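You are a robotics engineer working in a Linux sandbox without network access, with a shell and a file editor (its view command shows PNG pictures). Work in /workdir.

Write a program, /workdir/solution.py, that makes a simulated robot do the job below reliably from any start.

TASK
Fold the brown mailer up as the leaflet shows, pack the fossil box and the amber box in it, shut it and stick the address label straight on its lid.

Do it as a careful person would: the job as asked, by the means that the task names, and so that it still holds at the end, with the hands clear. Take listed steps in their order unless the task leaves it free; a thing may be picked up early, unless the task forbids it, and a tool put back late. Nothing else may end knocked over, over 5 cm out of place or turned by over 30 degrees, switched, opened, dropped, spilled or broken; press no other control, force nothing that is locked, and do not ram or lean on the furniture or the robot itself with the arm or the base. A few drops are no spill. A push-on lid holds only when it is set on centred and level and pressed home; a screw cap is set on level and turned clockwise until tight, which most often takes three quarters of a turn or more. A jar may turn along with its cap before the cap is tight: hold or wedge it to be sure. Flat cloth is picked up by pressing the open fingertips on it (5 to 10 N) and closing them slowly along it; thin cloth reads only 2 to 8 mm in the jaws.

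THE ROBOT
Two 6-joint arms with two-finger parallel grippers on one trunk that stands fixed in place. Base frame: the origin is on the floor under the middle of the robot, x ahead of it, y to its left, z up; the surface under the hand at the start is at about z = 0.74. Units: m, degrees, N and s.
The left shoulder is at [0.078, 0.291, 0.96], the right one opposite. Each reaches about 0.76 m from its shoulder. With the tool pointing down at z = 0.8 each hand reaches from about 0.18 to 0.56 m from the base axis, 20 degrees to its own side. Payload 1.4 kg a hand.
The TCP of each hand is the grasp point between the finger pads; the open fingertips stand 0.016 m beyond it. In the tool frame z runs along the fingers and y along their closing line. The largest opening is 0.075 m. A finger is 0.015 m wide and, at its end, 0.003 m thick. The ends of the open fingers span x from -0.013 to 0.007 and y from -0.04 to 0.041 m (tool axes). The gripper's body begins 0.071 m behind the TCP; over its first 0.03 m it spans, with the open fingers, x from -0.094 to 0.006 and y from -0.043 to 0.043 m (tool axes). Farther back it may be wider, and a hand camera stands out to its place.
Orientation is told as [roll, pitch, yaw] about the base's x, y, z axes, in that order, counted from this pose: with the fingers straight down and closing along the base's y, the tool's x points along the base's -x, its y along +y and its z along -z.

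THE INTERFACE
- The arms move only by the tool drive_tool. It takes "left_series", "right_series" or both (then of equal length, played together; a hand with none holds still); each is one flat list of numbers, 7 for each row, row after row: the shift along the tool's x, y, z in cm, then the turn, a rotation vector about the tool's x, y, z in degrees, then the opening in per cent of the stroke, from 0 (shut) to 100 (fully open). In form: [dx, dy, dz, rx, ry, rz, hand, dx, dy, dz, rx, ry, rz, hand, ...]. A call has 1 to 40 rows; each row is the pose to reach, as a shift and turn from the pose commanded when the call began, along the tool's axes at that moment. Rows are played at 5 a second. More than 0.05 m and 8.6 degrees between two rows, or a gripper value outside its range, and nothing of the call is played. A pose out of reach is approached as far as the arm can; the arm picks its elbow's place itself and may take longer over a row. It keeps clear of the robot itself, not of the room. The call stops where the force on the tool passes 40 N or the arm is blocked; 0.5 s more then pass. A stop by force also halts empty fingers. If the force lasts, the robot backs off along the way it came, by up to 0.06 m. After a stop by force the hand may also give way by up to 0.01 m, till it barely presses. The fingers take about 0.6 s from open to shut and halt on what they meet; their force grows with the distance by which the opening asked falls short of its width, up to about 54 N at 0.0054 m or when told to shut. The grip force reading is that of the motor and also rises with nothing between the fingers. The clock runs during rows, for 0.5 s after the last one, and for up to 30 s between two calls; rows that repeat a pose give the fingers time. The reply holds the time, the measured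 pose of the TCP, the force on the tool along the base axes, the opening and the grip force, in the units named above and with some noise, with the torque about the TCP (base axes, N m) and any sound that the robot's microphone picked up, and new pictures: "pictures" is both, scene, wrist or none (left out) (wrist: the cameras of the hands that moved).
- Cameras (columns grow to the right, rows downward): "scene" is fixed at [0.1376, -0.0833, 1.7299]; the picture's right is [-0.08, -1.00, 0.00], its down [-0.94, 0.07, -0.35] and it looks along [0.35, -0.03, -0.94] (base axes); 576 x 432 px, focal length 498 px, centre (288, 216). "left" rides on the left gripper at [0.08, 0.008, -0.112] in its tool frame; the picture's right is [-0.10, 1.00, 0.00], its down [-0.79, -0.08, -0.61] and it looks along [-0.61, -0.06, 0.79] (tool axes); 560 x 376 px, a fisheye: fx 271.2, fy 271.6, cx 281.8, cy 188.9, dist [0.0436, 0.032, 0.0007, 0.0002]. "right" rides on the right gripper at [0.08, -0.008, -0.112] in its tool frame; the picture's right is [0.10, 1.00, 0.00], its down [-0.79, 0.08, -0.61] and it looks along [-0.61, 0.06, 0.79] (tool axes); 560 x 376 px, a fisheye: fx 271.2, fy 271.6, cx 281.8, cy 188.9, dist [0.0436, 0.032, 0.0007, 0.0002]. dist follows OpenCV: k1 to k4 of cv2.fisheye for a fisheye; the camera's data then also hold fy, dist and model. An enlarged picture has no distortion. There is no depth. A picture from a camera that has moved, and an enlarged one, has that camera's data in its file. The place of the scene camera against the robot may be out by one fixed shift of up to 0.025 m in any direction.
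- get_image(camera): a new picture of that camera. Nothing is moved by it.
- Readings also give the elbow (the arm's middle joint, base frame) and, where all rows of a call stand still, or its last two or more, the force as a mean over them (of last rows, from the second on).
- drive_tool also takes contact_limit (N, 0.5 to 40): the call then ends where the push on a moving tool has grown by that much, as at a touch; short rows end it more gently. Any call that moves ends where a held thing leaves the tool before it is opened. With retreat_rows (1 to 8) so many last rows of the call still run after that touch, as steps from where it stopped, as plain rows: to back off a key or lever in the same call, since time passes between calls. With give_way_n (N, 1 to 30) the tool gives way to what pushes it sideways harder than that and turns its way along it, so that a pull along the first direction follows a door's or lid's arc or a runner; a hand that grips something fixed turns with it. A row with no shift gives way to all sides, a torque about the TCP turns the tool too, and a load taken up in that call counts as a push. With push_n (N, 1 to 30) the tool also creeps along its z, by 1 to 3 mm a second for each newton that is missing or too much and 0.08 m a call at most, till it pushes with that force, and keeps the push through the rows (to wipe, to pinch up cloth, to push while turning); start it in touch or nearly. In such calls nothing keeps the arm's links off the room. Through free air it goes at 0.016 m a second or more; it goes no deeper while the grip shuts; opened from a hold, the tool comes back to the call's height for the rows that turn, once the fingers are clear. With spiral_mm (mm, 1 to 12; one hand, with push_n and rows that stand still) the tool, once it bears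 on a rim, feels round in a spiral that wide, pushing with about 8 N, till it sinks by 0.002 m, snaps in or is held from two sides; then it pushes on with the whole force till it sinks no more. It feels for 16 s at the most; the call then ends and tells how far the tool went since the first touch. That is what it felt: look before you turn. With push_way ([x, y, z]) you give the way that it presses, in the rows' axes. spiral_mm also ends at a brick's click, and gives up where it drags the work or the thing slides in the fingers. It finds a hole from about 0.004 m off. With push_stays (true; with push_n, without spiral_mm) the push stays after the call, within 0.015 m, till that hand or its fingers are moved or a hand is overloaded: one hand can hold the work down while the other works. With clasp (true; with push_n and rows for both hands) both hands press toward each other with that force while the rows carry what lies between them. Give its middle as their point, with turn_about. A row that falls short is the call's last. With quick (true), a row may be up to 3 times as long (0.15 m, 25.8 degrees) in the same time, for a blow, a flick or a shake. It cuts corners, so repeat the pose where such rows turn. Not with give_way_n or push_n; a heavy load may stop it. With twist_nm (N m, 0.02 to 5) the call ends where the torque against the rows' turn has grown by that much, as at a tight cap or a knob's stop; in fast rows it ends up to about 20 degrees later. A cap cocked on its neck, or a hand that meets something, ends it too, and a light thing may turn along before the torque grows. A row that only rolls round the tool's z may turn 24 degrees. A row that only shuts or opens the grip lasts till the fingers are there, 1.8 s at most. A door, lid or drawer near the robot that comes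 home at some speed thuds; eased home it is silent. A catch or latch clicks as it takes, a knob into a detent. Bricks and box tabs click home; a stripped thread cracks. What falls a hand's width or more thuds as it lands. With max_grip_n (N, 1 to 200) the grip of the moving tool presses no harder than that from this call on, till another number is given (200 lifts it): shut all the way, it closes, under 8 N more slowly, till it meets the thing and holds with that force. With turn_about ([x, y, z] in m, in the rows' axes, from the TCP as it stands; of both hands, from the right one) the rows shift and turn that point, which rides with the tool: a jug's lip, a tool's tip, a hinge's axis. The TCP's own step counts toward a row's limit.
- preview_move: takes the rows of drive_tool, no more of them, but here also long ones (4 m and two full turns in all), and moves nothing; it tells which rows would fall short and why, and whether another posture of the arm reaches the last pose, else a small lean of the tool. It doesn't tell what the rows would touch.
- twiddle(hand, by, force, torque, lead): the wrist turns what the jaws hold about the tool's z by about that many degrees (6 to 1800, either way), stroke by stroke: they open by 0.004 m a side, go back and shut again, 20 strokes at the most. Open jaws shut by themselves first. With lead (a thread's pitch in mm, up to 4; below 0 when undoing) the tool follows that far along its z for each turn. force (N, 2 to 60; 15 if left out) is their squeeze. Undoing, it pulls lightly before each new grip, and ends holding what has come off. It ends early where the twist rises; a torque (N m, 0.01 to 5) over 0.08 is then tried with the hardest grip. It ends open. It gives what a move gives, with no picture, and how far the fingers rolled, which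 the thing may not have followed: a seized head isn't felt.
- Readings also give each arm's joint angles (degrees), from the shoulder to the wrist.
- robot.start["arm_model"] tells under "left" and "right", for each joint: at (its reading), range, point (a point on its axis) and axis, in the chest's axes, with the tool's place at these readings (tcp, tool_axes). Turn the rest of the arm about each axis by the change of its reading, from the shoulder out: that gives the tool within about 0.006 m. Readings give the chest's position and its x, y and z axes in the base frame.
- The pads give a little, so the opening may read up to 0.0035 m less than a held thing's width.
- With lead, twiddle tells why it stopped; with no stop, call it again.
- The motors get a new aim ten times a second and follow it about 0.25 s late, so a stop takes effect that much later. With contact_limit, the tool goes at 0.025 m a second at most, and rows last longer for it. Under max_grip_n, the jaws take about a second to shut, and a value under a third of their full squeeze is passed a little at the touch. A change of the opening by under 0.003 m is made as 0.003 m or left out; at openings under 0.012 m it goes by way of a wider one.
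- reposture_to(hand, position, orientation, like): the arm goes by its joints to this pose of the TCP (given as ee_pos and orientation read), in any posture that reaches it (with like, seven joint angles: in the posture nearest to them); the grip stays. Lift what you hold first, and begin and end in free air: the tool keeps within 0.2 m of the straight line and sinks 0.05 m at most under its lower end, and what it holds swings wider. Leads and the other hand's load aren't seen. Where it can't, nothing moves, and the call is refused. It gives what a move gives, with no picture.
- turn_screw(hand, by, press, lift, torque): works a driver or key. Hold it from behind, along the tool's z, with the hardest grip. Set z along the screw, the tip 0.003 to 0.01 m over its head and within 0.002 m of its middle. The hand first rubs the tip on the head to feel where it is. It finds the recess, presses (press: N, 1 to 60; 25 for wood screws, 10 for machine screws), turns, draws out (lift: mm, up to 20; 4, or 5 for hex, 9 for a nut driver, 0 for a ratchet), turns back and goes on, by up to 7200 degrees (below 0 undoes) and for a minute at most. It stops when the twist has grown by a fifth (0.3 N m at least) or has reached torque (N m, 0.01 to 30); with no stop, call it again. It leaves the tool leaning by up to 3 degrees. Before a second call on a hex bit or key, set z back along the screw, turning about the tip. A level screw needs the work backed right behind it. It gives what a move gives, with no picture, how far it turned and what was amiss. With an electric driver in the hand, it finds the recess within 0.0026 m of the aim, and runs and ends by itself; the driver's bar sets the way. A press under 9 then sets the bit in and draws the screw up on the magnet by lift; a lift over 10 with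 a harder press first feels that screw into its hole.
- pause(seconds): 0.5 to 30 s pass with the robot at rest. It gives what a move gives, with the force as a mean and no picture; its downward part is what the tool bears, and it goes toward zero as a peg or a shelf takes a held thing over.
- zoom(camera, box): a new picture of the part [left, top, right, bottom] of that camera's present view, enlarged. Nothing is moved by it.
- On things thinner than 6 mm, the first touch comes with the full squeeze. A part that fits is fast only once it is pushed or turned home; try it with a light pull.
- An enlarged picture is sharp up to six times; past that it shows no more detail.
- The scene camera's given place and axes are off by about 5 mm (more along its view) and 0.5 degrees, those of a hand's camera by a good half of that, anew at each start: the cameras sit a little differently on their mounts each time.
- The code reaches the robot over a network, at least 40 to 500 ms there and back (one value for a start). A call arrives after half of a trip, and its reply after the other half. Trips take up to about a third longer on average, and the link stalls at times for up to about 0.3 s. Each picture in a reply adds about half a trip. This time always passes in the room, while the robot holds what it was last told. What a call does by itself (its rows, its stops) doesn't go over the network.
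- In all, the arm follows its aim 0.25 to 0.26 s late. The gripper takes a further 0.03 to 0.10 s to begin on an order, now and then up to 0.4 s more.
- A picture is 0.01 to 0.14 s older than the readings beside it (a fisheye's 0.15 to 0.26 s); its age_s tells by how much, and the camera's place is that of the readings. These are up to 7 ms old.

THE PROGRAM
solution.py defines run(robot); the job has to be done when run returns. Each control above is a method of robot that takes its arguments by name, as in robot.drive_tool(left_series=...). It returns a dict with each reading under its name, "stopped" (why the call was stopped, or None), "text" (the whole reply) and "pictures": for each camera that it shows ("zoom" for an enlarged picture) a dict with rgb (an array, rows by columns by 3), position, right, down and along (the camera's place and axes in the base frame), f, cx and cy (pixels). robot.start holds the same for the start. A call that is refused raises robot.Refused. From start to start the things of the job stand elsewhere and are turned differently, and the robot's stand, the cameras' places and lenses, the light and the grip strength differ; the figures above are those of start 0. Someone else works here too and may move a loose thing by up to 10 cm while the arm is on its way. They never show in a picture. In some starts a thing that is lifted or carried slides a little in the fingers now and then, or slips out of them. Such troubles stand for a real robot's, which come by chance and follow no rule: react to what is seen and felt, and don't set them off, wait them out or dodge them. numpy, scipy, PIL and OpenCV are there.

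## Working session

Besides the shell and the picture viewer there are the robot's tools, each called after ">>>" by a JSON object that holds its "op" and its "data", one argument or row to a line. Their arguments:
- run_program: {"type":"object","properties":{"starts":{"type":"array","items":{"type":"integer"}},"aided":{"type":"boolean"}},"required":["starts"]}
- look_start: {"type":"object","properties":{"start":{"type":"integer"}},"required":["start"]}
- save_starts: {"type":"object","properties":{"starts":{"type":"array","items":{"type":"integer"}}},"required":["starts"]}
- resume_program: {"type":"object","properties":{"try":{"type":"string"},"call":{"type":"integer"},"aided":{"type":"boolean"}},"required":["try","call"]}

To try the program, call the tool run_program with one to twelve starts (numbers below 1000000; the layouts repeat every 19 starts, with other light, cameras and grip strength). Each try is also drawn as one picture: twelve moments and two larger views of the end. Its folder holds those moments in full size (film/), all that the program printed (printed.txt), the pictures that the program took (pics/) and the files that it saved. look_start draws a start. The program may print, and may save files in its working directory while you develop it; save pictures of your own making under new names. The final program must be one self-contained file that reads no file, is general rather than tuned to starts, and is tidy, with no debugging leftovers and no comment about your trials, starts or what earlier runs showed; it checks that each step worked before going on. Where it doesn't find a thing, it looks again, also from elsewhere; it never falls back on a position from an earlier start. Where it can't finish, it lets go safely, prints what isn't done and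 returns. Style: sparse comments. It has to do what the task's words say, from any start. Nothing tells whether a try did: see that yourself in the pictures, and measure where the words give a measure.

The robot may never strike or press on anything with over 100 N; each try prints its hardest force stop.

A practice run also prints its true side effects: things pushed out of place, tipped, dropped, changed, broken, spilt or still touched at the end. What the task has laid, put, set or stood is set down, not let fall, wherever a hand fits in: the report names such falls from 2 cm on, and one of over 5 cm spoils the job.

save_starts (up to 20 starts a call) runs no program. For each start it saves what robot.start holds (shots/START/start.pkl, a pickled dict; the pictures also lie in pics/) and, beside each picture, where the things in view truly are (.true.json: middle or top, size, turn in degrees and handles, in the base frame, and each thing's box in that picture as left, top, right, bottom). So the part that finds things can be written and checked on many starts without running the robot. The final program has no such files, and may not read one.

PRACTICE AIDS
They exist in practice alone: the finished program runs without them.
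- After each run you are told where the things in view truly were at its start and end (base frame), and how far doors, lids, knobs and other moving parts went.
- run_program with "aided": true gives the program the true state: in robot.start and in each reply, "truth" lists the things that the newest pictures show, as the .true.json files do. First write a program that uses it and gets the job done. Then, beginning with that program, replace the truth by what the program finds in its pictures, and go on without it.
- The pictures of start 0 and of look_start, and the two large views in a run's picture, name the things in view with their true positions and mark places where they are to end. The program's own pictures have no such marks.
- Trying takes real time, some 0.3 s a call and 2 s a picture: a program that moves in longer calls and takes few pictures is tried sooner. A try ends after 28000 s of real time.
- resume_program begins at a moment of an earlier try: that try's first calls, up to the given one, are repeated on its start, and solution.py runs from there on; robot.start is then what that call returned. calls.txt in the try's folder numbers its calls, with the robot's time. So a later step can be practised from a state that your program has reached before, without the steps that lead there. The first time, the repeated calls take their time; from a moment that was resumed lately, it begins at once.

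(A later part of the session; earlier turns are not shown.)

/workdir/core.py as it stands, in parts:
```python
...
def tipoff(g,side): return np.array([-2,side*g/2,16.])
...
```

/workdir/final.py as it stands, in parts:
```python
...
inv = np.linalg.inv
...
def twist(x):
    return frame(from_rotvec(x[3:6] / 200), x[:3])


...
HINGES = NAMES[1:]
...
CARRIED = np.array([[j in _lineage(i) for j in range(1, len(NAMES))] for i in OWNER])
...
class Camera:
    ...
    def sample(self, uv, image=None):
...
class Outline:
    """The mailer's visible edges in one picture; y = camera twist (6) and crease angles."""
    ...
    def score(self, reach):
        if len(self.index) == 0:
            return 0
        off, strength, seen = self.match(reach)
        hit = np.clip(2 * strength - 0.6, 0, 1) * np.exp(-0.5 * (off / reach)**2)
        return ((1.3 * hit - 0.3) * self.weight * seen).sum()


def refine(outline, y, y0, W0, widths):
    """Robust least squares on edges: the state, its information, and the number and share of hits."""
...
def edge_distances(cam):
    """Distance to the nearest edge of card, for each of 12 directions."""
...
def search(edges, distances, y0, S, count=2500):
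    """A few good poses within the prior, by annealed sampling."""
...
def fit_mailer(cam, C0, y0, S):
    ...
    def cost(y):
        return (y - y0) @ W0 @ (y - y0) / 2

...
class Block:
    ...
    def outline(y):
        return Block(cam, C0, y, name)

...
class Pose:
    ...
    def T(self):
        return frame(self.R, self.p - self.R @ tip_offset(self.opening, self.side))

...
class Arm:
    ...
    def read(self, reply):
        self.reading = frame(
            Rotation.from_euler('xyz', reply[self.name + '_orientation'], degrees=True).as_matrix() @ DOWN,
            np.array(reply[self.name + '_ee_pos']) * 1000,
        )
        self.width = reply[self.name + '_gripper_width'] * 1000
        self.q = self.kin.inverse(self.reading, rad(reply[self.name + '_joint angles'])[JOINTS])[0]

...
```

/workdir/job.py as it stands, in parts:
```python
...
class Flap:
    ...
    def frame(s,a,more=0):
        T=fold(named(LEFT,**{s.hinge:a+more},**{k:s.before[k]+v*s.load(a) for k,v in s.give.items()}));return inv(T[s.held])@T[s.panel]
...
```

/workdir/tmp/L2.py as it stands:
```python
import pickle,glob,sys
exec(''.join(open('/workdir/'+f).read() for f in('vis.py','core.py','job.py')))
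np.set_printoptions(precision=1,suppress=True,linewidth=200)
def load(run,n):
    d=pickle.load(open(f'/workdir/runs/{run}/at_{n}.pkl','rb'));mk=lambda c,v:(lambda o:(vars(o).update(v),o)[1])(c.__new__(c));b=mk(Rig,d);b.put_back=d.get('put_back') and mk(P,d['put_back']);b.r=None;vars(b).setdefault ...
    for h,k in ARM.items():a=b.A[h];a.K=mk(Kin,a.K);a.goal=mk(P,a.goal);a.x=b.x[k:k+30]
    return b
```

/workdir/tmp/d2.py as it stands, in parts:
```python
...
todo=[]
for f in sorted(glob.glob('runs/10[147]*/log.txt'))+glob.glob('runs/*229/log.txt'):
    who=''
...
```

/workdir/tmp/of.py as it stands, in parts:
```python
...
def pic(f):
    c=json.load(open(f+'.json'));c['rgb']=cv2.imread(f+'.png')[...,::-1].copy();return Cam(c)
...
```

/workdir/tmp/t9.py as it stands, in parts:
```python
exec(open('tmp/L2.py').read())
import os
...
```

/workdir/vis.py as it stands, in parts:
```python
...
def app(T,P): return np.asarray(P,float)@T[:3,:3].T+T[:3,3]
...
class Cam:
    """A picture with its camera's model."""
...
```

```bash
cd /workdir && ls runs/*/log.txt | tr '\n' ' ' | sed 's/runs\///g;s/\/log.txt//g' | tail -c 900; echo; f=runs/105_start2020/log.txt; awk '/STAGE 7/,/STAGE 8/' $f | cut -c1-170 | sed 's/  */ /g'; grep -h "folding the .* wing" runs/{9[0-9],10[0-9],11[0-9]}_*/log.txt | grep -o "\(left\|right\) wing.*" | sed 's/\[.*\]//' | grep -o "^[a-z]* wing [A-Za-z ]*\|wing[LR]=[-0-9()]*" | tr '\n' ' ' | sed 's/\(left\|right\) wing/\n&/g' | awk '{printf "%s; ", $0}' | cut -c1-6000
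```

```text
10 093_start211 093_start214 093_start215 093_start218 093_start22 093_start221 093_start225 093_start226 093_start227 094_start200 094_start210 094_start211 094_start22 094_start221 094_start226 094_start227 094_start228 094_start229 094_start230 094_start231 094_start232 095_start229 096_start229 097_start229 098_start229 099_start229 100_start229 101_start240 101_start241 101_start245 101_start246 101_start247 101_start248 101_start249 101_start251 101_start253 101_start254 101_start256 101_start257 104_start1002 104_start1007 104_start1009 104_start1010 104_start1011 104_start1015 104_start1018 104_start1032 104_start1034 104_start1037 107_start2023 108_start2023 109_start2023 110_start2023 111_start2023 113_start2014 113_start2015 113_start2016 113_start2028 113_start2032 113_start2061 114_start2014 114_start2015 114_start2018 114_start2020 114_start2022 114_start2028 114_start2061 
; right wing ok  wingL wingR=94 ; left wing ok  wingL wingR=95(93) ; right wing ok  wingL wingR=90 ; left wing ok  wingL wingR=90(92) ; right wing ok  wingR ; left wing ok  wingL wingR=92(94) ; right wing ok  wingR ; left wing ok  wingL wingR=96(94) ; right wing ok  wingR ; left wing ok  wingL wingR=94(94) ; right wing ok  wingR ; left wing ok  wingL wingR=92(92) ; right wing NOT OK  lid wingR=58 ; right wing ok  wingR ; left wing NOT OK  wingL wingR=95(95) ; left wing ok  wingL wingR=96(95) ; right wing ok  wingR ; left wing ok  wingL wingR=91(90) ; right wing ok  wingL wingR=93 ; left wing ok  wingL wingR=93(92) ; right wing ok  wingR ; left wing ok  wingL wingR=95(93) ; right wing NOT OK  lid wingR=52 ; right wing ok  wingR ; left wing NOT OK  lid wingL=54 wingR=95(96) ; left wing ok  wingL wingR=95(96) ; right wing ok  wingR ; left wing ok  wingL wingR=94(92) ; right wing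 ok  wingR ; left wing ok  wingL wingR=93(94) ; right wing ok  wingR ; left wing ok  wingL wingR=95(96) ; right wing NOT OK  wingR ; right wing NOT OK  wingR ; right wing ok  wingR ; left wing ok  wingL wingR=95(98) ; right wing ok  wingR ; left wing ok  wingL wingR=91(93) ; right wing ok  wingR ; left wing ok  wingL wingR=92(92) ; right wing ok  wingR ; left wing ok  wingL wingR=95(96) ; right wing ok  wingR ; left wing ok  wingL wingR=95(96) ; right wing ok  wingR ; left wing ok  wingL wingR=96(94) ; right wing ok  wingR ; left wing ok  wingL wingR=95(95) ; right wing ok  wingR ; left wing ok  wingL wingR=94(94) ; awk: fatal: cannot open file `runs/105_start2020/log.txt' for reading: No such file or directory
grep: runs/9[0-9]_*/log.txt: No such file or directory
```

```bash
cd /workdir && f=runs/101_start247/log.txt; awk '/STAGE 7/,/STAGE 8/' $f | cut -c1-170 | sed 's/  */ /g' | grep -v take_front; for f in runs/{093,094,101,104,113,114}_*/log.txt; do awk -v f=$(dirname $f | sed 's/runs.//;s/start//') '/insist<turn_ear/{ins=$0} /folding the .* wing/{s=ins; sub(/.*turn_ear/,"",s); gsub(/ +/," ",s); w=$0; match(w,/(left|right) wing [a-zA-Z ]*/); a=substr(w,RSTART,RLENGTH); k=(a~/left/)?"wingL":"wingR"; match(w,k"=[-0-9()]*"); print f,s,a,substr(w,RSTART,RLENGTH)}' $f; done | cut -c1-150
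```

```text
* STAGE 7 call 376 t 1012.9 fold_lid
 L 378 left 210/0.50 [382. -55. -21.] err [-1.6 1.9 0.2] tip [ 1.9 1.4 -0.1] 
 L 382 scene 183/0.61 [382. -54. -20.] err [ 0.2 0.5 -0.2] 
* 382 holding the front wall ok [382. -54. -20.] 
* 382 moving the mailer ok [382. -54. -20.] 
 383 turn_ear<fold_wing r [ 74. -140. 182.] err [-0.4 1.2 -0.6] F [-0.4 -1.1 0.8] w 0.0
 L 384 right 77/0.87 [383. -54. -20.] err [ 0.8 0.8 -0.3] tip [-0.8 0.6 1.1] 
 385 turn_ear<fold_wing r [ 74. -115. 122.] err [-0. -0.5 -1. ] F [-0.2 -0.3 0.5] w 0.0
 386 turn_ear<fold_wing r [ 45. -48. 123.] err [ 1.2 -3.3 -2.1] F [1. 0.7 0.6] w 0.0
 387 insist<turn_ear r [ 45. -48. 123.] err [4.2 2. 4.5] F [-0. -0.3 1. ] w 0.0
 389 turn_ear<fold_wing r [ 23. -89. 122.] err [0.3 1.8 3.1] F [ 1.5 1.3 -1.9] w 0.0
 390 turn_ear<fold_wing r [ -2. -139. 222.] err [-0.8 0.7 2. ] F [ 1.5 1.3 -1.4] w 0.0
 L 391 right 60/0.75 [382. -55. -20.] err [ 0.5 0.3 -0.3] tip [-0.1 1.9 1. ] wingR=93(94)
 L 393 scene 175/0.63 [382. -54. -20.] err [ 0.2 0.8 -0.2] wingR=94
* 393 folding the right wing ok [382. -54. -20.] wingR=94
 394 let_go<fold_lid l [-60. 47. 39.] err [ 2. -1.6 0.3] F [-0.3 0.4 0.4] w 35.8
 395 let_go<fold_lid l [-60. 77. 106.] err [-0.9 -0.6 -0.6] F [0.1 0.2 0.3] w 35.8
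 L 398 right 222/0.43 [381. -54. -20.] err [-0.8 2.1 -0.3] tip [ 1.7 -0.2 0.2] wingR=94(94)
 L 402 scene 163/0.60 [381. -53. -20.] err [ 0.4 1.9 -0.2] wingR=94(94)
* 402 holding the front wall ok [381. -53. -20.] wingR=94(94)
* 402 moving the mailer ok [381. -53. -20.] wingR=94(94)
 404 turn_ear<fold_wing l [ 72. 140. 182.] err [-0.5 -2.2 0.6] F [-0. 0.5 0. ] w 0.0
 L 405 left 65/0.66 [381. -53. -20.] err [-0. 1.8 -0.2] tip [ 0.4 -0.3 -0.4] wingR=94(94)
 406 turn_ear<fold_wing l [ 72. 115. 122.] err [ 0. -0. 0.9] F [ 0.1 -0.1 -0.2] w 0.0
 407 turn_ear<fold_wing l [ 45. 48. 123.] err [ 0.9 4.2 -2.5] F [ 1.2 -1.1 0.5] w 0.0
 408 insist<turn_ear l [ 45. 48. 123.] err [ 1.8 -0.7 0.4] F [ 0.3 -0.5 1. ] w 0.0
 410 turn_ear<fold_wing l [ 23. 89. 122.] err [-1.1 -0.9 -0. ] F [ 0.4 -0. -0.3] w 0.0
 411 turn_ear<fold_wing l [ -2. 139. 222.] err [-0.1 -1.2 -0.2] F [-0.4 0.5 0.3] w 0.0
 L 412 left 70/0.74 [381. -54. -20.] err [0.1 2.1 0.9] tip [-0.1 0.9 1.1] wingL=91(93) wingR=94(94)
 L 414 scene 166/0.64 [381. -54. -20.] err [0.3 2.1 0.8] wingL=93 wingR=94(94)
* 414 folding the left wing ok [381. -54. -20.] wingL=93 wingR=94(94)
 plan bend_tuck {'h': 1} [381.3 -53.9 -20.2] 24 [390. 0. 30.] [-30. 36.] 0.3
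 415 carry<settle r [-55. -47. 36.] err [ 0.5 0.6 -0.6] F [-0.2 -0.8 -0.6] w 2.4
 416 carry<settle r [-55. -47. 36.] err [ 1.2 -0.4 -1. ] F [-0.3 -0.1 -1.4] w 2.4
 417 carry<settle r [-55. -47. 36.] err [ 3.2 -0.2 -0.8] F [ -0.5 -0.2 -14.3] w 2.4
 L 418 scene 146/0.73 [393. -1. 29.] err [-0.5 2.2 0.1] wingL=92 wingR=94(94)
 L 419 right 191/0.46 [393. -2. 29.] err [-1.4 0.5 0.1] tip [ 0.5 -0.8 -0.4] wingL=92 wingR=94(94)
 420 carry<settle r [-53. -46. 36.] err [ 0.5 -0.7 -1.3] F [ -0.2 -0. -14.4] w 2.4
* 420 moving the mailer ok [393. -2. 29.] wingL=92 wingR=94(94)
 421 bend_tuck<loud l [ 60. 81. 228.] err [-0.7 1. -3.2] F [-0.1 0.4 1. ] w 43.4
 L 422 left 112/0.61 [393. -3. 29.] err [-0.7 0.3 -0. ] tip [-0.8 0.5 1. ] wingL=92(92) wingR=94(94)
 423 bend_tuck<loud l [ 59. 48. 191.] err [-1. 0.4 -1.5] F [0.1 0.2 0.4] w 43.4
 424 bend_tuck<loud l [ 59. 48. 191.] err [ 0.5 -0.9 -0.9] F [-0.2 0.6 0.7] w 2.1
 425 bend_tuck<loud l [ 31. 48. 171.] err [ 2.3 -0.2 2.8] F [ 0.3 0.7 -0.1] w 2.1
 427 bend_tuck<loud l [ 18. 81. 215.] err [ 1.1 -1.8 3.8] F [ 0.1 -0.1 -0.6] w 30.1
 L 428 left 176/0.56 [394. -3. 29.] err [-0.1 -0.1 0. ] tip [-1.9 0.1 0.5] tuck=41(41) wingL=92(92) wingR=95(94)
 L 430 scene 150/0.72 [394. -3. 29.] err [-0.2 0.2 0.1] tuck=39 wingL=92 wingR=95(94)
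* 430 bending the tuck flap ok [394. -3. 29.] tuck=39 wingL=92 wingR=95(94)
* STAGE 8 call 430 t 1211.2 shut_lid
093_200  r [ 45. -48. 123.] err [5.8 2.6 7.2] F [-0.2 -0.3 0.7] w 0.0 right wing ok  wingR=92
093_200  l [ 45. 48. 123.] err [7.2 0.2 5.6] F [-1.4 0.5 1.7] w 0.0 left wing ok  wingL=92
093_209  r [ 45. -48. 123.] err [4. 1.5 4.6] F [0.7 0.5 0.3] w 0.0 right wing ok  wingR=96
093_209  l [ 45. 48. 123.] err [ 5.1 -9.7 11.6] F [-0.2 0.1 0.4] w 0.0 left wing ok  wingL=95
093_210  r [ 45. -48. 123.] err [ 3.6 -3. -1.6] F [-0.7 -0.3 2. ] w 0.0 right wing ok  wingR=91
093_210  l [ 45. 48. 123.] err [ 1.6 -6. 3.6] F [-0.8 -0.1 1.6] w 0.0 left wing ok  wingL=89
093_214  r [ 45. -48. 123.] err [3.8 4.2 7.1] F [0.7 0.4 0.2] w 0.0 right wing ok  wingR=94
093_214  l [ 45. 48. 123.] err [ 0.5 -2.3 0.4] F [ 0.9 -0.4 0.7] w 0.0 left wing ok  wingL=96
093_215  r [ 45. -48. 123.] err [ 1.7 0.1 -0.3] F [0.5 0.2 1.2] w 0.0 right wing ok  wingR=94
093_215  l [ 45. 48. 123.] err [ 5.8 -2.6 8.1] F [ 0.4 -0.4 0.1] w 0.0 left wing ok  wingL=93
093_218  r [ 45. -48. 123.] err [4.7 4.6 7.8] F [ 0.3 -0.2 0.7] w 0.0 right wing ok  wingR=99
093_218  l [ 45. 48. 123.] err [5.1 0.3 1.7] F [-1.9 0.8 2.6] w 0.0 left wing ok  wingL=93
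093_22  r [ 45. -48. 123.] err [1.4 3.6 3.3] F [0.9 0.6 0.4] w 0.0 right wing ok  wingR=93
093_22  l [ 45. 48. 123.] err [ 3.9 -1.8 4.7] F [ 0.3 -0.5 0.6] w 0.0 left wing ok  wingL=93
093_225  r [ 45. -48. 123.] err [ 10.2 -26.2 -9.8] F [-2.8 5.8 1.7] w 0.0 right wing NOT OK  wingR=55
093_225  r [ 45. -48. 123.] err [3.6 8.1 9.3] F [ 0.2 -0.1 0.8] w 0.0 right wing NOT OK  wingR=86
093_225  r [ 45. -48. 123.] err [ 3.2 -1.9 0.1] F [ 0.5 -0.2 1.1] w 0.0 right wing ok  wingR=91
093_225  l [ 45. 48. 123.] err [ 3.1 -3.7 7. ] F [ 1.7 -1.1 -0.3] w 0.0 left wing ok  wingL=90
093_226  r [ 45. -48. 123.] err [ 6.7 6.8 13.9] F [ 0.2 -0.5 -0.1] w 0.0 right wing ok  wingR=97
093_226  l [ 45. 48. 123.] err [ 1.2 -2.2 1.2] F [ 0.1 -0.3 1.4] w 0.0 left wing ok  wingL=89
094_200  r [ 45. -48. 123.] err [1.9 2.6 3.7] F [1.3 1. 0.1] w 0.0 right wing ok  wingR=92
094_200  l [ 45. 48. 123.] err [ 4.1 -4.9 8.1] F [ 1. -0.2 -0.2] w 0.0 left wing ok  wingL=92
094_210  r [ 45. -48. 123.] err [2.9 3.9 4.6] F [-0.1 0.1 1. ] w 0.0 right wing ok  wingR=94
094_210  l [ 45. 48. 123.] err [ 2.3 -6.9 5.8] F [-0.4 0. 1.1] w 0.0 left wing ok  wingL=90
094_211  r [ 45. -48. 123.] err [3.5 1.6 2.2] F [-0.1 -1.1 1.5] w 0.0 right wing ok  wingR=97
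094_211  l [ 45. 48. 123.] err [ 1.3 -4.4 3.3] F [ 0.9 -0.6 0.3] w 0.0 left wing ok  wingL=91
094_22  r [ 45. -48. 123.] err [4.3 3.4 4.9] F [-0.6 -0.2 1.2] w 0.0 right wing ok  wingR=94
094_22  l [ 45. 48. 123.] err [ 3.4 -3.3 5.6] F [ 0.6 -0.6 0.3] w 0.0 left wing ok  wingL=93
094_221  r [ 45. -48. 123.] err [4.4 3.3 8. ] F [ 1.4 0.7 -0.3] w 0.0 right wing ok  wingR=91
094_221  l [ 45. 48. 123.] err [ 9.6 -6.4 17. ] F [ 0.6 -0.7 -0.2] w 0.0 left wing ok  wingL=97
094_226  r [ 45. -48. 123.] err [8. 2.3 9.3] F [-0.7 -0.8 0.8] w 0.0 right wing ok  wingR=97
094_226  l [ 45. 48. 123.] err [ 5.1 -5.4 8.6] F [ 0.7 -0.2 0.7] w 0.0 left wing ok  wingL=96
094_227  r [ 45. -48. 123.] err [1.9 3.5 2.9] F [0.1 0.2 1. ] w 0.0 right wing ok  wingR=95
094_227  l [ 45. 48. 123.] err [ 4.1 -2.6 5.3] F [ 0.2 -0.2 0.7] w 0.0 left wing ok  wingL=95
094_228  r [ 45. -48. 123.] err [3.5 3.3 4.9] F [-0. -0. 1.] w 0.0 right wing ok  wingR=93
094_228  l [ 45. 48. 123.] err [ 3.8 -6. 5.2] F [-1.3 0.2 1.5] w 0.0 left wing ok  wingL=89
094_229  r [ 45. -48. 123.] err [ 2.8 -0.2 1.6] F [0.8 0.5 0.6] w 0.0 right wing ok  wingR=96
094_229  l [ 45. 48. 123.] err [ -0.5 -11.2 5.7] F [-0.2 0.2 1.2] w 0.0 left wing ok  wingL=93
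094_230  r [ 45. -48. 123.] err [ 7.5 8.4 14.3] F [ 0. -0.8 0.6] w 0.0 right wing ok  wingR=101
094_230  l [ 45. 48. 123.] err [ 0.8 -12.6 7.2] F [-0.6 0.1 0.7] w 0.0 left wing ok  wingL=95
094_231  r [ 45. -48. 123.] err [3.9 6. 6.5] F [-0.9 -0.5 1.2] w 0.0 right wing ok  wingR=94
094_231  l [ 45. 48. 123.] err [ 3.8 -0.2 2.7] F [ 0.3 -0.1 0.9] w 0.0 left wing ok  wingL=95
094_232  r [ 45. -48. 123.] err [3.7 1.6 3.4] F [-0.2 0.1 1.2] w 0.0 right wing ok  wingR=93
094_232  l [ 45. 48. 123.] err [ 3.4 -7. 8.3] F [ 0.7 -0.3 0.4] w 0.0 left wing ok  wingL=94
101_240  r [ 45. -48. 123.] err [3.2 4.5 6.2] F [0.5 0.1 0.5] w 0.0 right wing ok  wingR=94
101_240  l [ 45. 48. 123.] err [ 2.7 -7.5 8.5] F [ 0.8 -0.6 -0.2] w 0.0 left wing ok  wingL=91
101_241  r [ 45. -48. 123.] err [1.3 5.4 4.7] F [0.5 0.5 0.5] w 0.0 right wing ok  wingR=90
101_241  l [ 45. 48. 123.] err [ 1.2 -0.9 0.6] F [ 0.7 -0.9 0.8] w 0.0 left wing ok  wingL=91
101_245  r [ 45. -48. 123.] err [3.1 2.2 4.5] F [0.8 0.8 0.3] w 0.0 right wing ok  wingR=92
101_245  l [ 45. 48. 123.] err [ 4.1 -1.6 3.4] F [-0.7 0.1 1.4] w 0.0 left wing ok  wingL=92
101_246  r [ 45. -48. 123.] err [ 3.5 12.2 13.2] F [0.2 0. 0.4] w 0.0 right wing ok  wingR=95
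101_246  l [ 45. 48. 123.] err [10.5 -6.8 17.2] F [ 0.1 -0.3 0.2] w 0.0 left wing ok  wingL=95
101_247  r [ 45. -48. 123.] err [4.2 2. 4.5] F [-0. -0.3 1. ] w 0.0 right wing ok  wingR=94
101_247  l [ 45. 48. 123.] err [ 1.8 -0.7 0.4] F [ 0.3 -0.5 1. ] w 0.0 left wing ok  wingL=93
101_248  r [ 45. -48. 123.] err [2. 1.2 1.9] F [0.8 0.5 0.7] w 0.0 right wing ok  wingR=91
101_248  l [ 45. 48. 123.] err [ 4.3 -4.5 7.9] F [ 0.6 -0.7 0. ] w 0.0 left wing ok  wingL=90
101_249  r [ 45. -48. 123.] err [ 16.6 -28.5 -5. ] F [-2.4 6.9 -0. ] w 0.0 right wing NOT OK  wingR=58
101_249  r [ 45. -48. 123.] err [4.4 2.1 5.2] F [ 0.8 -0.2 0.3] w 0.0 right wing ok  wingR=95
101_249  l [ 45. 48. 123.] err [13.6 24.1 4.2] F [-2.2 -6.3 1.2] w 0.0 left wing NOT OK  wingL=64
101_249  l [ 45. 48. 123.] err [ 2. -2.5 -0.3] F [-1. -0. 1.9] w 0.0 left wing ok  wingL=91
101_251  r [ 45. -48. 123.] err [-1.3 1.7 -2.4] F [0.1 0. 1.9] w 0.0 right wing ok  wingR=90
101_251  l [ 45. 48. 123.] err [ 0.8 -5.2 3.7] F [ 0.6 -0.7 0.7] w 0.0 left wing ok  wingL=94
101_253  r [ 45. -48. 123.] err [4.1 1.8 4.9] F [0.6 0.2 0.4] w 0.0 right wing ok  wingR=93
101_253  l [ 45. 48. 123.] err [ 2.6 -5.9 5. ] F [-0.4 -0. 1. ] w 0.0 left wing ok  wingL=90
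101_254  r [ 45. -48. 123.] err [1.6 5.5 4.4] F [0.1 0.3 1. ] w 0.0 right wing ok  wingR=94
101_254  l [ 45. 48. 123.] err [ 5.9 -0.9 5.1] F [-0.9 0.5 1.6] w 0.0 left wing ok  wingL=92
101_256  r [ 45. -48. 123.] err [ 14.4 -26.3 -1.3] F [-1.9 6.4 0.6] w 0.0 right wing NOT OK  wingR=52
101_256  r [ 45. -48. 123.] err [3.6 2.4 5. ] F [0.5 0.3 0.4] w 0.0 right wing ok  wingR=94
101_256  l [ 45. 48. 123.] err [14.9 20.2 2.9] F [-4.4 -5.1 2.5] w 0.0 left wing NOT OK  wingL=54
101_256  l [ 45. 48. 123.] err [ 9.3 -5.6 14.2] F [-0.3 -0. 0.4] w 0.0 left wing ok  wingL=97
101_257  r [ 45. -48. 123.] err [2.5 3.8 5.5] F [1.2 0.8 0.1] w 0.0 right wing ok  wingR=94
101_257  l [ 45. 48. 123.] err [ 7.1 -9.1 13.2] F [-0.6 0.5 1. ] w 0.0 left wing ok  wingL=97
104_1002  r [ 45. -48. 123.] err [5.7 1.4 5.5] F [-0.3 -0.3 1. ] w 0.0 right wing ok  wingR=93
104_1002  l [ 45. 48. 123.] err [ 2.9 -5.5 5.8] F [ 0.4 -0.1 0.5] w 0.0 left wing ok  wingL=96
104_1007  r [ 45. -48. 123.] err [ 3.8 8.1 11. ] F [ 1.8 1. -0.3] w 0.0 right wing ok  wingR=95
104_1007  l [ 45. 48. 123.] err [ 2.2 -0.9 0.4] F [-0.4 0. 1.6] w 0.0 left wing ok  wingL=92
104_1009  r [ 45. -48. 123.] err [4.5 5.7 9.8] F [ 1.1 0.3 -0.2] w 0.0 right wing NOT OK  wingR=63
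104_1009  r [ 45. -48. 123.] err [4.5 2.5 5.5] F [ 0.5 -0.2 0.5] w 0.0 right wing NOT OK  wingR=66
104_1009  r [ 45. -48. 123.] err [4.4 1.9 6.2] F [ 1.3 0.4 -0.2] w 0.0 right wing ok  wingR=95
104_1009  l [ 45. 48. 123.] err [ 4.5 -3.3 5.5] F [-0.4 -0.2 0.9] w 0.0 left wing ok  wingL=93
104_1010  r [ 45. -48. 123.] err [4.7 3.4 7.7] F [0.5 0.4 0.1] w 0.0 right wing ok  wingR=91
104_1010  l [ 45. 48. 123.] err [ 5.3 -4.7 8.1] F [-0.1 0.3 1. ] w 0.0 left wing ok  wingL=97
104_1011  r [ 45. -48. 123.] err [ 2.1 -0.2 0.3] F [0.2 0.1 1.3] w 0.0 right wing ok  wingR=92
104_1011  l [ 45. 48. 123.] err [ 2.5 -4.1 5.5] F [ 1.3 -0.8 -0. ] w 0.0 left wing ok  wingL=94
104_1015  r [ 45. -48. 123.] err [4.4 6.9 9.6] F [1.1 0.1 0.4] w 0.0 right wing ok  wingR=94
104_1015  l [ 45. 48. 123.] err [ 5.6 -6. 10.3] F [0.2 0. 0.3] w 0.0 left wing ok  wingL=96
104_1018  r [ 45. -48. 123.] err [4. 1.2 3.9] F [ 0.6 -0.2 0.6] w 0.0 right wing ok  wingR=95
104_1018  l [ 45. 48. 123.] err [ 6.4 -4.2 9.2] F [-0.5 -0.1 0.5] w 0.0 left wing ok  wingL=93
104_1032  r [ 45. -48. 123.] err [3.4 0.8 2.5] F [ 0.4 -0. 0.9] w 0.0 right wing ok  wingR=96
104_1032  l [ 45. 48. 123.] err [ 4.1 -3.7 3.6] F [-1.9 0.5 2.3] w 0.0 left wing ok  wingL=92
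104_1034  r [ 45. -48. 123.] err [3.7 1.5 3.7] F [ 0.5 -0.1 0.7] w 0.0 right wing ok  wingR=94
104_1034  l [ 45. 48. 123.] err [ 6. -2.1 6.6] F [-0.6 0.2 1.1] w 0.0 left wing ok  wingL=93
104_1037  r [ 45. -48. 123.] err [5.9 3.8 7.9] F [-0.3 -0.5 0.8] w 0.0 right wing ok  wingR=94
104_1037  l [ 45. 48. 123.] err [ 0.6 -7.4 3.9] F [0. 0.2 1. ] w 0.0 left wing ok  wingL=94
```

```bash
cd /workdir && cat > tmp/w1.py <<'E'
exec(open('tmp/of.py').read().split("if __name__")[0])
D='runs/116_start3049/pics/'
BOX=dict(front=89.5,back=89.5,**{k+s:v for k,v in dict(outer=89.6,top=82,inner=98,earF=90,earB=90).items() for s in 'LR'})
def mount(h):
    r,d,a=np.array([[-.1*h,1,0],[-.79,-.08*h,-.61],[-.61,-.06*h,.79]]);U_,_,V=np.linalg.svd(np.c_[r,d,a]);return frame(U_@V,(80,8*h,-112))
def hand(f,h,w,ang,sd,cs=(8,8,8,8,8,8)):
    cam=pic(D+f);C0=inv(w.T()@mount(h));y0=np.r_[np.zeros(6),[ang.get(k,0) for k in HINGES]];S=np.diag(np.r_[cs,[sd.get(k,.5) for k in HINGES]]**2.)
    y,H,hits,share=fit_mailer(cam,C0,y0,S);o=Outline(cam,C0,y);T=inv(twist(y)@C0)@inv(mount(h))
    print(f,hits,round(share,2),round(o.score(2),1),'tip',app(T,tipoff(0,0)),'wanted',w.p,{k:round(a) for k,a in zip(HINGES,y[6:]) if k in sd})
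    im=cv2.resize(cam.rgb[...,::-1].copy(),None,fx=1.4,fy=1.4,interpolation=cv2.INTER_CUBIC)
    for u in o.uv:cv2.circle(im,tuple(int(v) for v in u*1.4+.7),1,(0,255,0),-1)
    return im[:300]
if __name__=='__main__':
  ims=[]
  ims.append(hand('453_right',-1,W(-1,(72,140,182),(0,15,12) if 0 else (15,12,-45)),{**BOX},dict(lid=3,wingR=4,wingL=4,tuck=3)))
  ims.append(hand('474_left',1,W(1,(72,140,182),(15,12,-45)),{**BOX,'wingR':94},dict(lid=3,wingR=4,wingL=4,tuck=3)))
  ims.append(hand('461_right',-1,W(-1,(-2,139,222),(-1,43,-39)),{**BOX,'wingR':94},dict(lid=4,wingR=10,wingL=4,tuck=3)))
  ims.append(hand('482_left',1,W(1,(-2,139,222),(-1,43,-39)),{**BOX,'wingR':94},dict(lid=4,wingR=4,wingL=4,tuck=3)))
  ims.append(hand('482_left',1,W(1,(-2,139,222),(-1,43,-39)),{**BOX,'wingR':94,'wingL':90},dict(lid=8,wingR=4,wingL=30,tuck=3)))
  ims.append(ims[-1]*0)
  cv2.imwrite('tmp/a.png',np.vstack([np.hstack(ims[i:i+2]) for i in (0,2,4)]))
E
python3 tmp/w1.py
```

```text
453_right 53 0.57 37.8 tip [  72.3 -134.8  187.7] wanted [  72. -140.  182.] {'lid': 1, 'tuck': 0, 'wingL': 0, 'wingR': 2}
474_left 81 0.68 62.2 tip [ 61.4 142.2 179.9] wanted [ 72. 140. 182.] {'lid': -2, 'tuck': 0, 'wingL': -1, 'wingR': 94}
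461_right 60 0.66 44.9 tip [  -2.7 -134.5  222.1] wanted [  -2. -139.  222.] {'lid': -1, 'tuck': 0, 'wingL': 0, 'wingR': 95}
482_left 60 0.71 45.5 tip [ -1.  138.5 221.2] wanted [ -2. 139. 222.] {'lid': 2, 'tuck': 0, 'wingL': 0, 'wingR': 94}
482_left 42 0.45 25.0 tip [ -2.5 139.  222.3] wanted [ -2. 139. 222.] {'lid': 2, 'tuck': 0, 'wingL': 90, 'wingR': 94}
```

View /workdir/tmp/a.png

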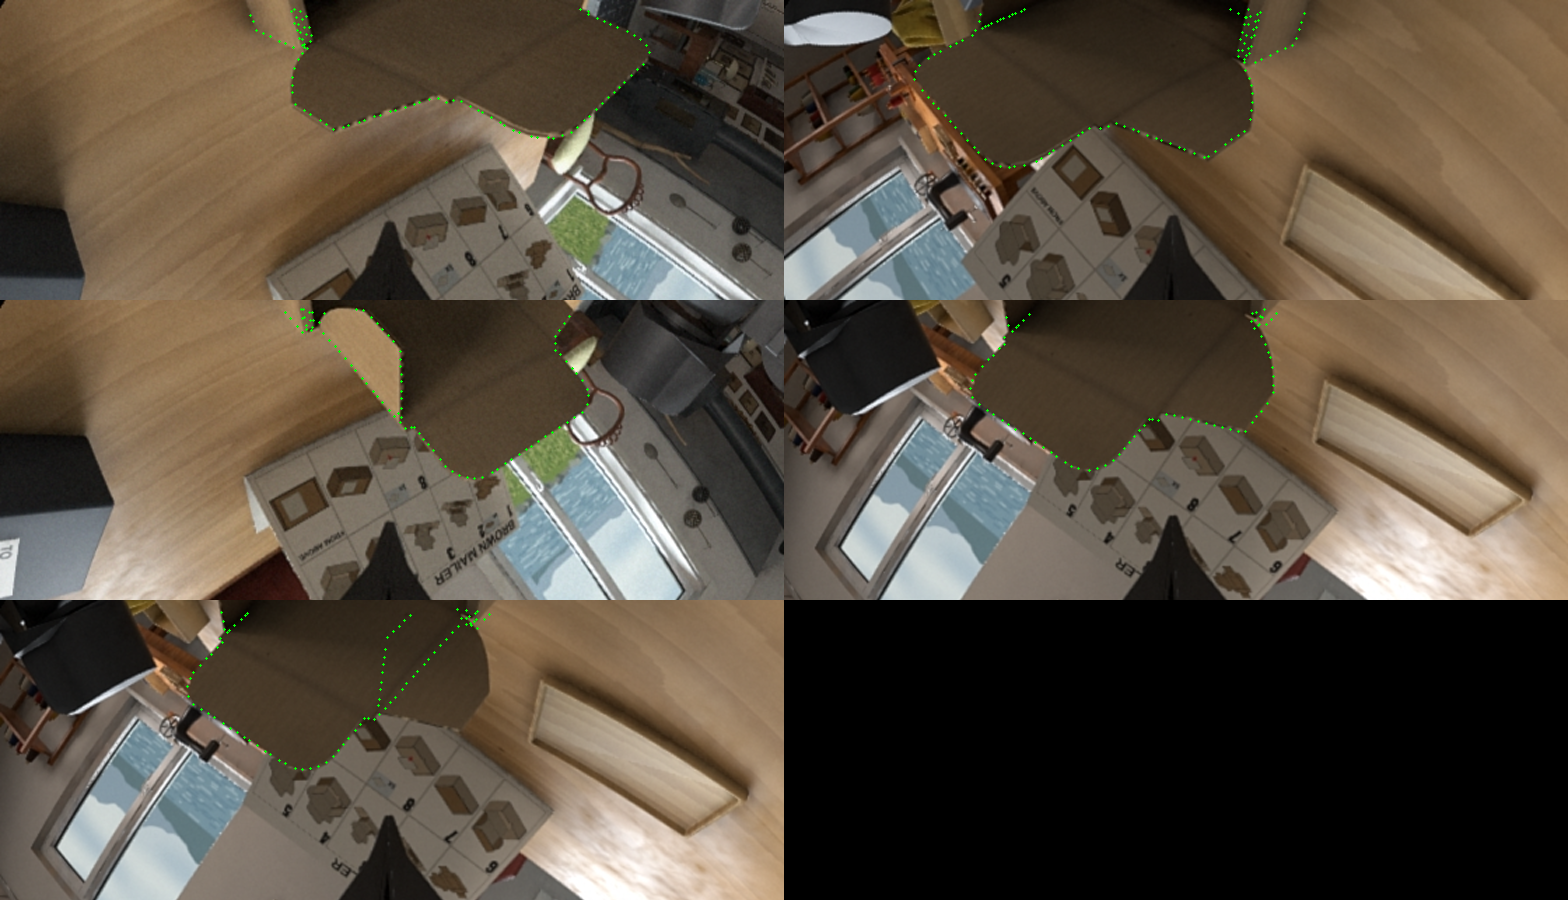

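```bash
cd /workdir && cat tmp/vf.py; ls runs/10[14]_*/fit_*.pkl runs/09[34]_*/fit_*.pkl runs/11[34]_*/fit_*.pkl 2>/dev/null | wc -l; cat >> tmp/w1.py <<'E'
E
cat > tmp/w2.py <<'E'
exec(open('tmp/w1.py').read().split("\nif __name__")[0])
_ba=best_angle
def best_angle(cam,C0,y,j,middle,sd):
    o=_ba(cam,C0,y,j,middle,sd);print('  ',HINGES[j],y[:6],o[6+j],[(a,round(Outline(cam,C0,np.r_[y[:6+j],a,y[7+j:]]).score(4))) for a in (range(-10,111,10) if sd>20 else range(-6,12,2))]);return o
for k in range(3):hand('482_left',1,W(1,(-2,139,222),(-1,43,-39)),{**BOX,'wingR':94,'wingL':90,'lid':-2},dict(lid=8,wingR=2,wingL=30,tuck=2),(6,6,6,5,5,5))
E
python3 tmp/w2.py
```

```text
# vf.py ncols scale RUN:N ...
import sys,pickle,glob
exec(open('/workdir/vis.py').read());exec(open('/workdir/tmp/draw.py').read())
nc,sc=int(sys.argv[1]),float(sys.argv[2]);ims=[]
for a in sys.argv[3:]:
    d,n=a.split(':');d=d.replace('_','_start') if 'start' not in d and 'res' not in d else d
    raw,C0,y0,S,y,t=pickle.load(open(f'/workdir/runs/{d}/fit_{int(n):03d}.pkl','rb'));c=Cam(raw)
    o=Outline(c,C0,y0);inner=c.sample((o.uv-o.n*12)[None])[0,:,0];c.card=np.percentile(inner[inner>.2],35)
    im=cv2.resize(draw(c,C0,y),None,fx=sc/2,fy=sc/2,interpolation=cv2.INTER_AREA);im=cv2.resize(im,(int(560*sc),int(560*sc*im.shape[0]/im.shape[1])),interpolation=cv2.INTER_AREA);cv2.putText(im,a,(3,14),0,.5,(0,255,255),1);ims.append(im)
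H=max(i.shape[0] for i in ims);W=max(i.shape[1] for i in ims);o=np.zeros((H*-(-len(ims)//nc),W*nc,3),np.uint8)
for k,im in enumerate(ims): o[k//nc*H:k//nc*H+im.shape[0],k%nc*W:k%nc*W+im.shape[1]]=im
cv2.imwrite('/workdir/tmp/a.png',o)
6439
   lid [ 0.  -0.9 -0.6  1.1  0.1 -0.2] -1.0 [(-6, 8), (-4, 11), (-2, 23), (0, 26), (2, 23), (4, 8), (6, 3), (8, -6), (10, -6)]
   wingL [ 0.  -0.9 -0.6  1.1  0.1 -0.2] -3.0 [(-10, 48), (0, 50), (10, 41), (20, 37), (30, 35), (40, 33), (50, 30), (60, 30), (70, 27), (80, 26), (90, 26), (100, 24), (110, 28)]
482_left 39 0.43 22.9 tip [ -2.8 139.8 222.8] wanted [ -2. 139. 222.] {'lid': 1, 'tuck': 0, 'wingL': 86, 'wingR': 94}
   lid [-0.7 -0.8 -0.4  0.9 -0.5 -0.6] -1.0 [(-6, 8), (-4, 12), (-2, 24), (0, 27), (2, 19), (4, 9), (6, 4), (8, 0), (10, -3)]
   wingL [-0.7 -0.8 -0.4  0.9 -0.5 -0.6] 0.0 [(-10, 43), (0, 47), (10, 39), (20, 36), (30, 33), (40, 30), (50, 27), (60, 28), (70, 25), (80, 25), (90, 24), (100, 24), (110, 26)]
482_left 40 0.45 25.3 tip [ -3.3 140.5 223.5] wanted [ -2. 139. 222.] {'lid': 1, 'tuck': 0, 'wingL': 90, 'wingR': 94}
   lid [ 0.1 -0.3 -0.2  0.4  0.1 -0. ] 2.0 [(-6, 7), (-4, 10), (-2, 16), (0, 26), (2, 26), (4, 20), (6, 7), (8, 0), (10, -4)]
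   wingL [ 0.1 -0.3 -0.2  0.4  0.1 -0. ] -6.0 [(-10, 46), (0, 47), (10, 37), (20, 34), (30, 34), (40, 32), (50, 28), (60, 29), (70, 26), (80, 26), (90, 26), (100, 25), (110, 27)]
482_left 45 0.48 25.2 tip [ -2.7 139.  222.4] wanted [ -2. 139. 222.] {'lid': 2, 'tuck': 0, 'wingL': 92, 'wingR': 94}
```

```bash
cd /workdir && cat > tmp/w3.py <<'E'
import sys
exec(open('tmp/L2.py').read())
def both(cam,C0,y0,S):
    W0=inv(S);sd=np.sqrt(np.diag(S));cost=lambda y:(y-y0)@W0@(y-y0)/2
    o=Outline(cam,C0,y0)
    if len(o.i)<10:return
    inner=cam.sample((o.uv-o.n*12)[None])[0,:,0];inner=inner[inner>.2]
    if len(inner)<10:return
    cam.card=np.percentile(inner,35);firm=~(CARRIED&(sd[6:]>4)).any(1);o=Outline(cam,C0,y0,firm)
    starts=[y0]
    if len(o.i)>10:starts+=list(search(o,edge_distances(cam),y0,S))
    unsure=np.r_[[False]*6,sd[6:]>4];outline=partial(Outline,cam,C0,use=firm);fits=[refine(outline,np.where(unsure,y0,y),y0,W0,(6,4,3))[0] for y in starts]
    y=max(fits,key=lambda y:outline(y).score(2)-cost(y))
    for j in np.flatnonzero(unsure[6:]):y=best_angle(cam,C0,y,j,y0[6+j],sd[6+j])
    R=lambda m:refine(partial(Outline,cam,C0),y,m,W0,(5,3,2,2))
    out=[R(y0),R(np.where(unsure,y,y0))];sc=[Outline(cam,C0,r[0]).score(2) for r in out]
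    return y,out[0][0],out[1][0],sc
fs=sorted(f for p in('09[34]','10[14]','11[34]') for f in glob.glob(f'runs/{p}_*/fit_*.pkl'))[int(sys.argv[1])::2];res=[]
import time;t0=time.time();np.random.default_rng(1).shuffle(fs)
for f in fs:
    raw,C0,y0,S,y,t=pickle.load(open(f,'rb'))
    if isinstance(t,str) or not t or np.diag(S)[6:].max()<16:continue
    r=both(Cam(raw),C0,y0,S)
    if r:res.append((f,y0,np.sqrt(np.diag(S)),t,*r,raw.get('model')))
    if time.time()-t0>400:break
pickle.dump(res,open(f'tmp/w3_{sys.argv[1]}.pkl','wb'));print(len(res),f==fs[-1],time.time()-t0)
E
export OMP_NUM_THREADS=1 OPENBLAS_NUM_THREADS=1; python3 tmp/w3.py 0 & python3 tmp/w3.py 1; wait
```

```text
550 False 400.25237679481506
558 False 400.36812829971313
```

```bash
cd /workdir && cat > tmp/w4.py <<'E'
exec(open('tmp/L2.py').read())
res=sum((pickle.load(open(f'tmp/w3_{k}.pkl','rb')) for k in(0,1)),[]);rows=[]
for f,y0,sd,t,yb,ya,yn,sc,model in res:
    for j,n in enumerate(HINGES):
        if sd[6+j]>4 and n in t:rows.append((f[5:],n,y0[6+j],sd[6+j],t[n],yb[6+j],ya[6+j],yn[6+j],*sc,model))
E=np.array([r[2:10] for r in rows],float);ea,en=abs(E[:,4]-E[:,2]),abs(E[:,5]-E[:,2]);print(len(E))
for k in(2,4,8,15):print(k,(ea>k).sum(),(en>k).sum())
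print(np.mean(ea),np.mean(en));z=abs(E[:,3]-E[:,0])/E[:,1]
for lo,hi in((0,1),(1,2),(2,3),(3,9)):m=(z>=lo)&(z<hi);print(lo,m.sum(),ea[m].mean().round(2),en[m].mean().round(2))
for r,a,b,zz in zip(rows,ea,en,z):
    if abs(a-b)>3:print(r[0],r[1],r[-1],'prior %.0f/%.0f true %.0f best %.0f old %.0f new %.0f score %.0f %.0f'%r[2:10],'z%.1f'%zz,'+' if b<a else '-')
E
python3 tmp/w4.py | cut -c1-150 | head -90
```

```text
1332
2 501 581
4 139 234
8 23 85
15 9 13
2.139429260102333 2.7827611514023762
0 1160 2.02 2.24
1 127 3.16 4.75
2 42 2.42 10.96
3 3 0.74 16.17
104_start1032/fit_288.pkl earFL None prior 82/5 true 90 best 91 old 83 new 92 score 172 177 z1.7 +
104_start1007/fit_461.pkl tuck fisheye prior 73/12 true 54 best 52 old 54 new 51 score 107 112 z1.7 -
104_start1015/fit_090.pkl front fisheye prior 15/5 true 14 best 27 old 15 new 27 score 102 125 z2.3 -
104_start1015/fit_090.pkl back fisheye prior 22/5 true 22 best 27 old 23 new 26 score 102 125 z0.8 -
104_start1015/fit_090.pkl wingL fisheye prior 5/8 true 1 best -7 old 4 new -4 score 102 125 z1.4 -
094_start228/fit_127.pkl earBL None prior -8/8 true -6 best -14 old -9 new -12 score 140 139 z0.7 -
094_start227/fit_438.pkl tuck fisheye prior 40/12 true 40 best 33 old 39 new 33 score 78 81 z0.5 -
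104_start1009/fit_083.pkl front fisheye prior 15/5 true 14 best 27 old 15 new 25 score 78 76 z2.3 -
104_start1009/fit_083.pkl back fisheye prior 22/5 true 21 best 39 old 21 new 38 score 78 76 z3.3 -
104_start1009/fit_083.pkl wingL fisheye prior 5/8 true 1 best 11 old 4 new 11 score 78 76 z0.8 -
101_start256/fit_232.pkl outerL fisheye prior 40/10 true 47 best 46 old 43 new 47 score 99 121 z0.6 +
101_start256/fit_232.pkl topL fisheye prior 20/10 true 16 best 19 old 23 new 16 score 99 121 z0.1 +
101_start249/fit_443.pkl wingL fisheye prior 90/30 true 62 best 102 old 94 new 100 score 39 39 z0.4 -
101_start245/fit_302.pkl earFL None prior 91/5 true 87 best 86 old 92 new 87 score 112 114 z1.1 +
093_start221/fit_098.pkl wingL fisheye prior 5/8 true 1 best -4 old 8 new 1 score 80 92 z1.1 +
094_start230/fit_463.pkl tuck fisheye prior 40/12 true 40 best 30 old 39 new 34 score 70 72 z0.8 -
104_start1009/fit_460.pkl tuck fisheye prior 40/12 true 40 best 33 old 42 new 29 score 71 73 z0.5 -
094_start22/fit_171.pkl earFL fisheye prior 77/5 true 89 best 92 old 80 new 91 score 93 97 z2.9 +
094_start210/fit_318.pkl earFL None prior 92/5 true 87 best 86 old 92 new 87 score 135 136 z1.1 +
093_start218/fit_452.pkl tuck fisheye prior 40/12 true 43 best 33 old 36 new 33 score 72 75 z0.5 -
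094_start232/fit_218.pkl earFR None prior 78/5 true 87 best 85 old 80 new 84 score 113 111 z1.2 +
101_start254/fit_192.pkl earBL None prior 85/5 true 89 best 91 old 89 new 92 score 85 87 z1.2 -
094_start200/fit_305.pkl earFL fisheye prior 70/30 true 90 best 99 old 90 new 95 score 103 104 z1.0 -
094_start228/fit_199.pkl earFL None prior 87/5 true 87 best 90 old 87 new 92 score 141 140 z0.6 -
104_start1037/fit_063.pkl front fisheye prior 15/5 true 14 best 27 old 16 new 27 score 95 115 z2.3 -
101_start241/fit_209.pkl earFL fisheye prior 70/30 true 86 best 87 old 85 new 90 score 104 100 z0.6 -
094_start232/fit_429.pkl tuck fisheye prior 40/12 true 42 best 36 old 39 new 34 score 70 71 z0.3 -
101_start253/fit_290.pkl earFL fisheye prior 70/30 true 85 best 81 old 81 new 86 score 88 85 z0.4 +
093_start200/fit_139.pkl earBL None prior -8/8 true -5 best -14 old -8 new -14 score 97 99 z0.7 -
101_start240/fit_256.pkl topL fisheye prior 20/10 true 24 best 16 old 21 new 18 score 108 105 z0.4 -
093_start225/fit_156.pkl earBR None prior -8/8 true -5 best -5 old -8 new -5 score 95 95 z0.4 +
104_start1010/fit_182.pkl topL fisheye prior 15/8 true 23 best 27 old 23 new 26 score 118 129 z1.5 -
094_start221/fit_264.pkl topR fisheye prior 20/10 true 24 best 19 old 23 new 18 score 120 103 z0.1 -
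094_start221/fit_457.pkl tuck fisheye prior 40/12 true 43 best 30 old 39 new 30 score 68 75 z0.8 -
104_start1010/fit_161.pkl earFL fisheye prior 70/30 true 88 best 81 old 81 new 84 score 103 106 z0.4 +
094_start231/fit_163.pkl earFL None prior 91/5 true 90 best 94 old 91 new 94 score 148 150 z0.6 -
101_start251/fit_459.pkl tuck fisheye prior 40/12 true 42 best 33 old 42 new 32 score 70 73 z0.5 -
101_start241/fit_145.pkl earBL None prior -8/8 true -16 best -14 old -8 new -16 score 167 171 z0.7 +
104_start1011/fit_153.pkl earBR None prior -8/8 true -16 best -20 old -8 new -20 score 139 142 z1.4 +
104_start1007/fit_271.pkl earBR None prior 90/5 true 94 best 81 old 91 new 82 score 158 159 z1.7 -
101_start251/fit_093.pkl front fisheye prior 15/5 true 13 best 27 old 16 new 26 score 78 69 z2.3 -
104_start1002/fit_077.pkl front fisheye prior 15/5 true 14 best 27 old 16 new 26 score 88 95 z2.3 -
101_start253/fit_087.pkl front fisheye prior 15/5 true 15 best 27 old 15 new 27 score 79 100 z2.3 -
101_start253/fit_087.pkl back fisheye prior 21/5 true 22 best 26 old 23 new 27 score 79 100 z1.0 -
101_start253/fit_087.pkl wingL fisheye prior 5/8 true 6 best -4 old 7 new -1 score 79 100 z1.1 -
094_start228/fit_098.pkl front fisheye prior 15/5 true 15 best 27 old 17 new 26 score 95 104 z2.3 -
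101_start247/fit_193.pkl earFL fisheye prior 70/30 true 88 best 84 old 83 new 86 score 96 97 z0.5 +
093_start218/fit_249.pkl topR fisheye prior 3/8 true 23 best 24 old 20 new 23 score 131 132 z2.6 +
101_start247/fit_080.pkl front fisheye prior 15/5 true 14 best 27 old 16 new 25 score 64 68 z2.3 -
101_start247/fit_080.pkl back fisheye prior 22/5 true 22 best 28 old 21 new 27 score 64 68 z1.0 -
101_start251/fit_141.pkl earBR None prior -8/8 true -12 best -11 old -9 new -12 score 171 170 z0.3 +
093_start227/fit_117.pkl earBL None prior -8/8 true -12 best -5 old -10 new -7 score 100 101 z0.4 -
093_start218/fit_091.pkl front fisheye prior 15/5 true 13 best 27 old 14 new 28 score 95 97 z2.3 -
094_start211/fit_086.pkl front fisheye prior 15/5 true 14 best 27 old 16 new 27 score 102 106 z2.3 -
094_start211/fit_086.pkl wingL fisheye prior 5/8 true 1 best -10 old 3 new -5 score 102 106 z1.8 -
093_start218/fit_161.pkl earBR None prior -8/8 true -14 best -2 old -8 new -2 score 98 97 z0.8 -
093_start209/fit_324.pkl topR fisheye prior 20/10 true 23 best 16 old 20 new 16 score 94 91 z0.4 -
094_start228/fit_232.pkl topL fisheye prior 20/10 true 20 best 16 old 21 new 13 score 94 112 z0.4 -
104_start1009/fit_399.pkl wingR fisheye prior 90/30 true 96 best 60 old 64 new 61 score 31 27 z1.0 -
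101_start256/fit_104.pkl front fisheye prior 15/5 true 14 best 27 old 16 new 27 score 82 112 z2.3 -
101_start256/fit_104.pkl back fisheye prior 22/5 true 22 best 26 old 21 new 28 score 82 112 z0.9 -
101_start256/fit_104.pkl wingL fisheye prior 5/8 true 1 best -10 old 5 new -8 score 82 112 z1.8 -
101_start245/fit_080.pkl front fisheye prior 15/5 true 14 best 27 old 17 new 27 score 81 91 z2.3 -
094_start200/fit_096.pkl front fisheye prior 15/5 true 14 best 27 old 17 new 26 score 101 111 z2.3 -
101_start251/fit_290.pkl earBL None prior 95/5 true 99 best 86 old 95 new 85 score 141 147 z1.7 -
093_start22/fit_109.pkl earBL None prior -8/8 true -15 best -32 old -8 new -31 score 173 183 z2.9 -
094_start226/fit_151.pkl front fisheye prior 15/5 true 15 best 27 old 15 new 27 score 85 99 z2.3 -
094_start226/fit_151.pkl back fisheye prior 21/5 true 22 best 27 old 22 new 27 score 85 99 z1.1 -
094_start226/fit_151.pkl wingR fisheye prior 5/8 true 2 best -10 old 4 new -8 score 85 99 z1.8 -
094_start229/fit_484.pkl lid None prior 65/10 true 6 best 58 old 65 new 57 score -49 -47 z0.7 +
094_start232/fit_097.pkl front fisheye prior 15/5 true 14 best 27 old 14 new 26 score 103 121 z2.3 -
104_start1007/fit_080.pkl front fisheye prior 15/5 true 14 best 27 old 16 new 27 score 64 71 z2.3 -
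104_start1007/fit_080.pkl back fisheye prior 22/5 true 22 best 28 old 22 new 27 score 64 71 z1.2 -
104_start1007/fit_080.pkl wingR fisheye prior 5/8 true 1 best -10 old 3 new -10 score 64 71 z1.8 -
093_start209/fit_141.pkl earBL None prior -8/8 true -14 best 4 old -8 new 4 score 125 125 z1.5 -
093_start214/fit_194.pkl earFR None prior 89/5 true 88 best 92 old 88 new 92 score 141 139 z0.6 -
101_start249/fit_470.pkl tuck fisheye prior 40/12 true 41 best 33 old 41 new 34 score 87 90 z0.5 -
094_start229/fit_098.pkl front fisheye prior 15/5 true 14 best 27 old 16 new 27 score 89 104 z2.3 -
094_start229/fit_098.pkl back fisheye prior 22/5 true 23 best 27 old 22 new 26 score 89 104 z1.0 -
094_start229/fit_098.pkl wingL fisheye prior 5/8 true 1 best -10 old 7 new -8 score 89 104 z1.8 -
```

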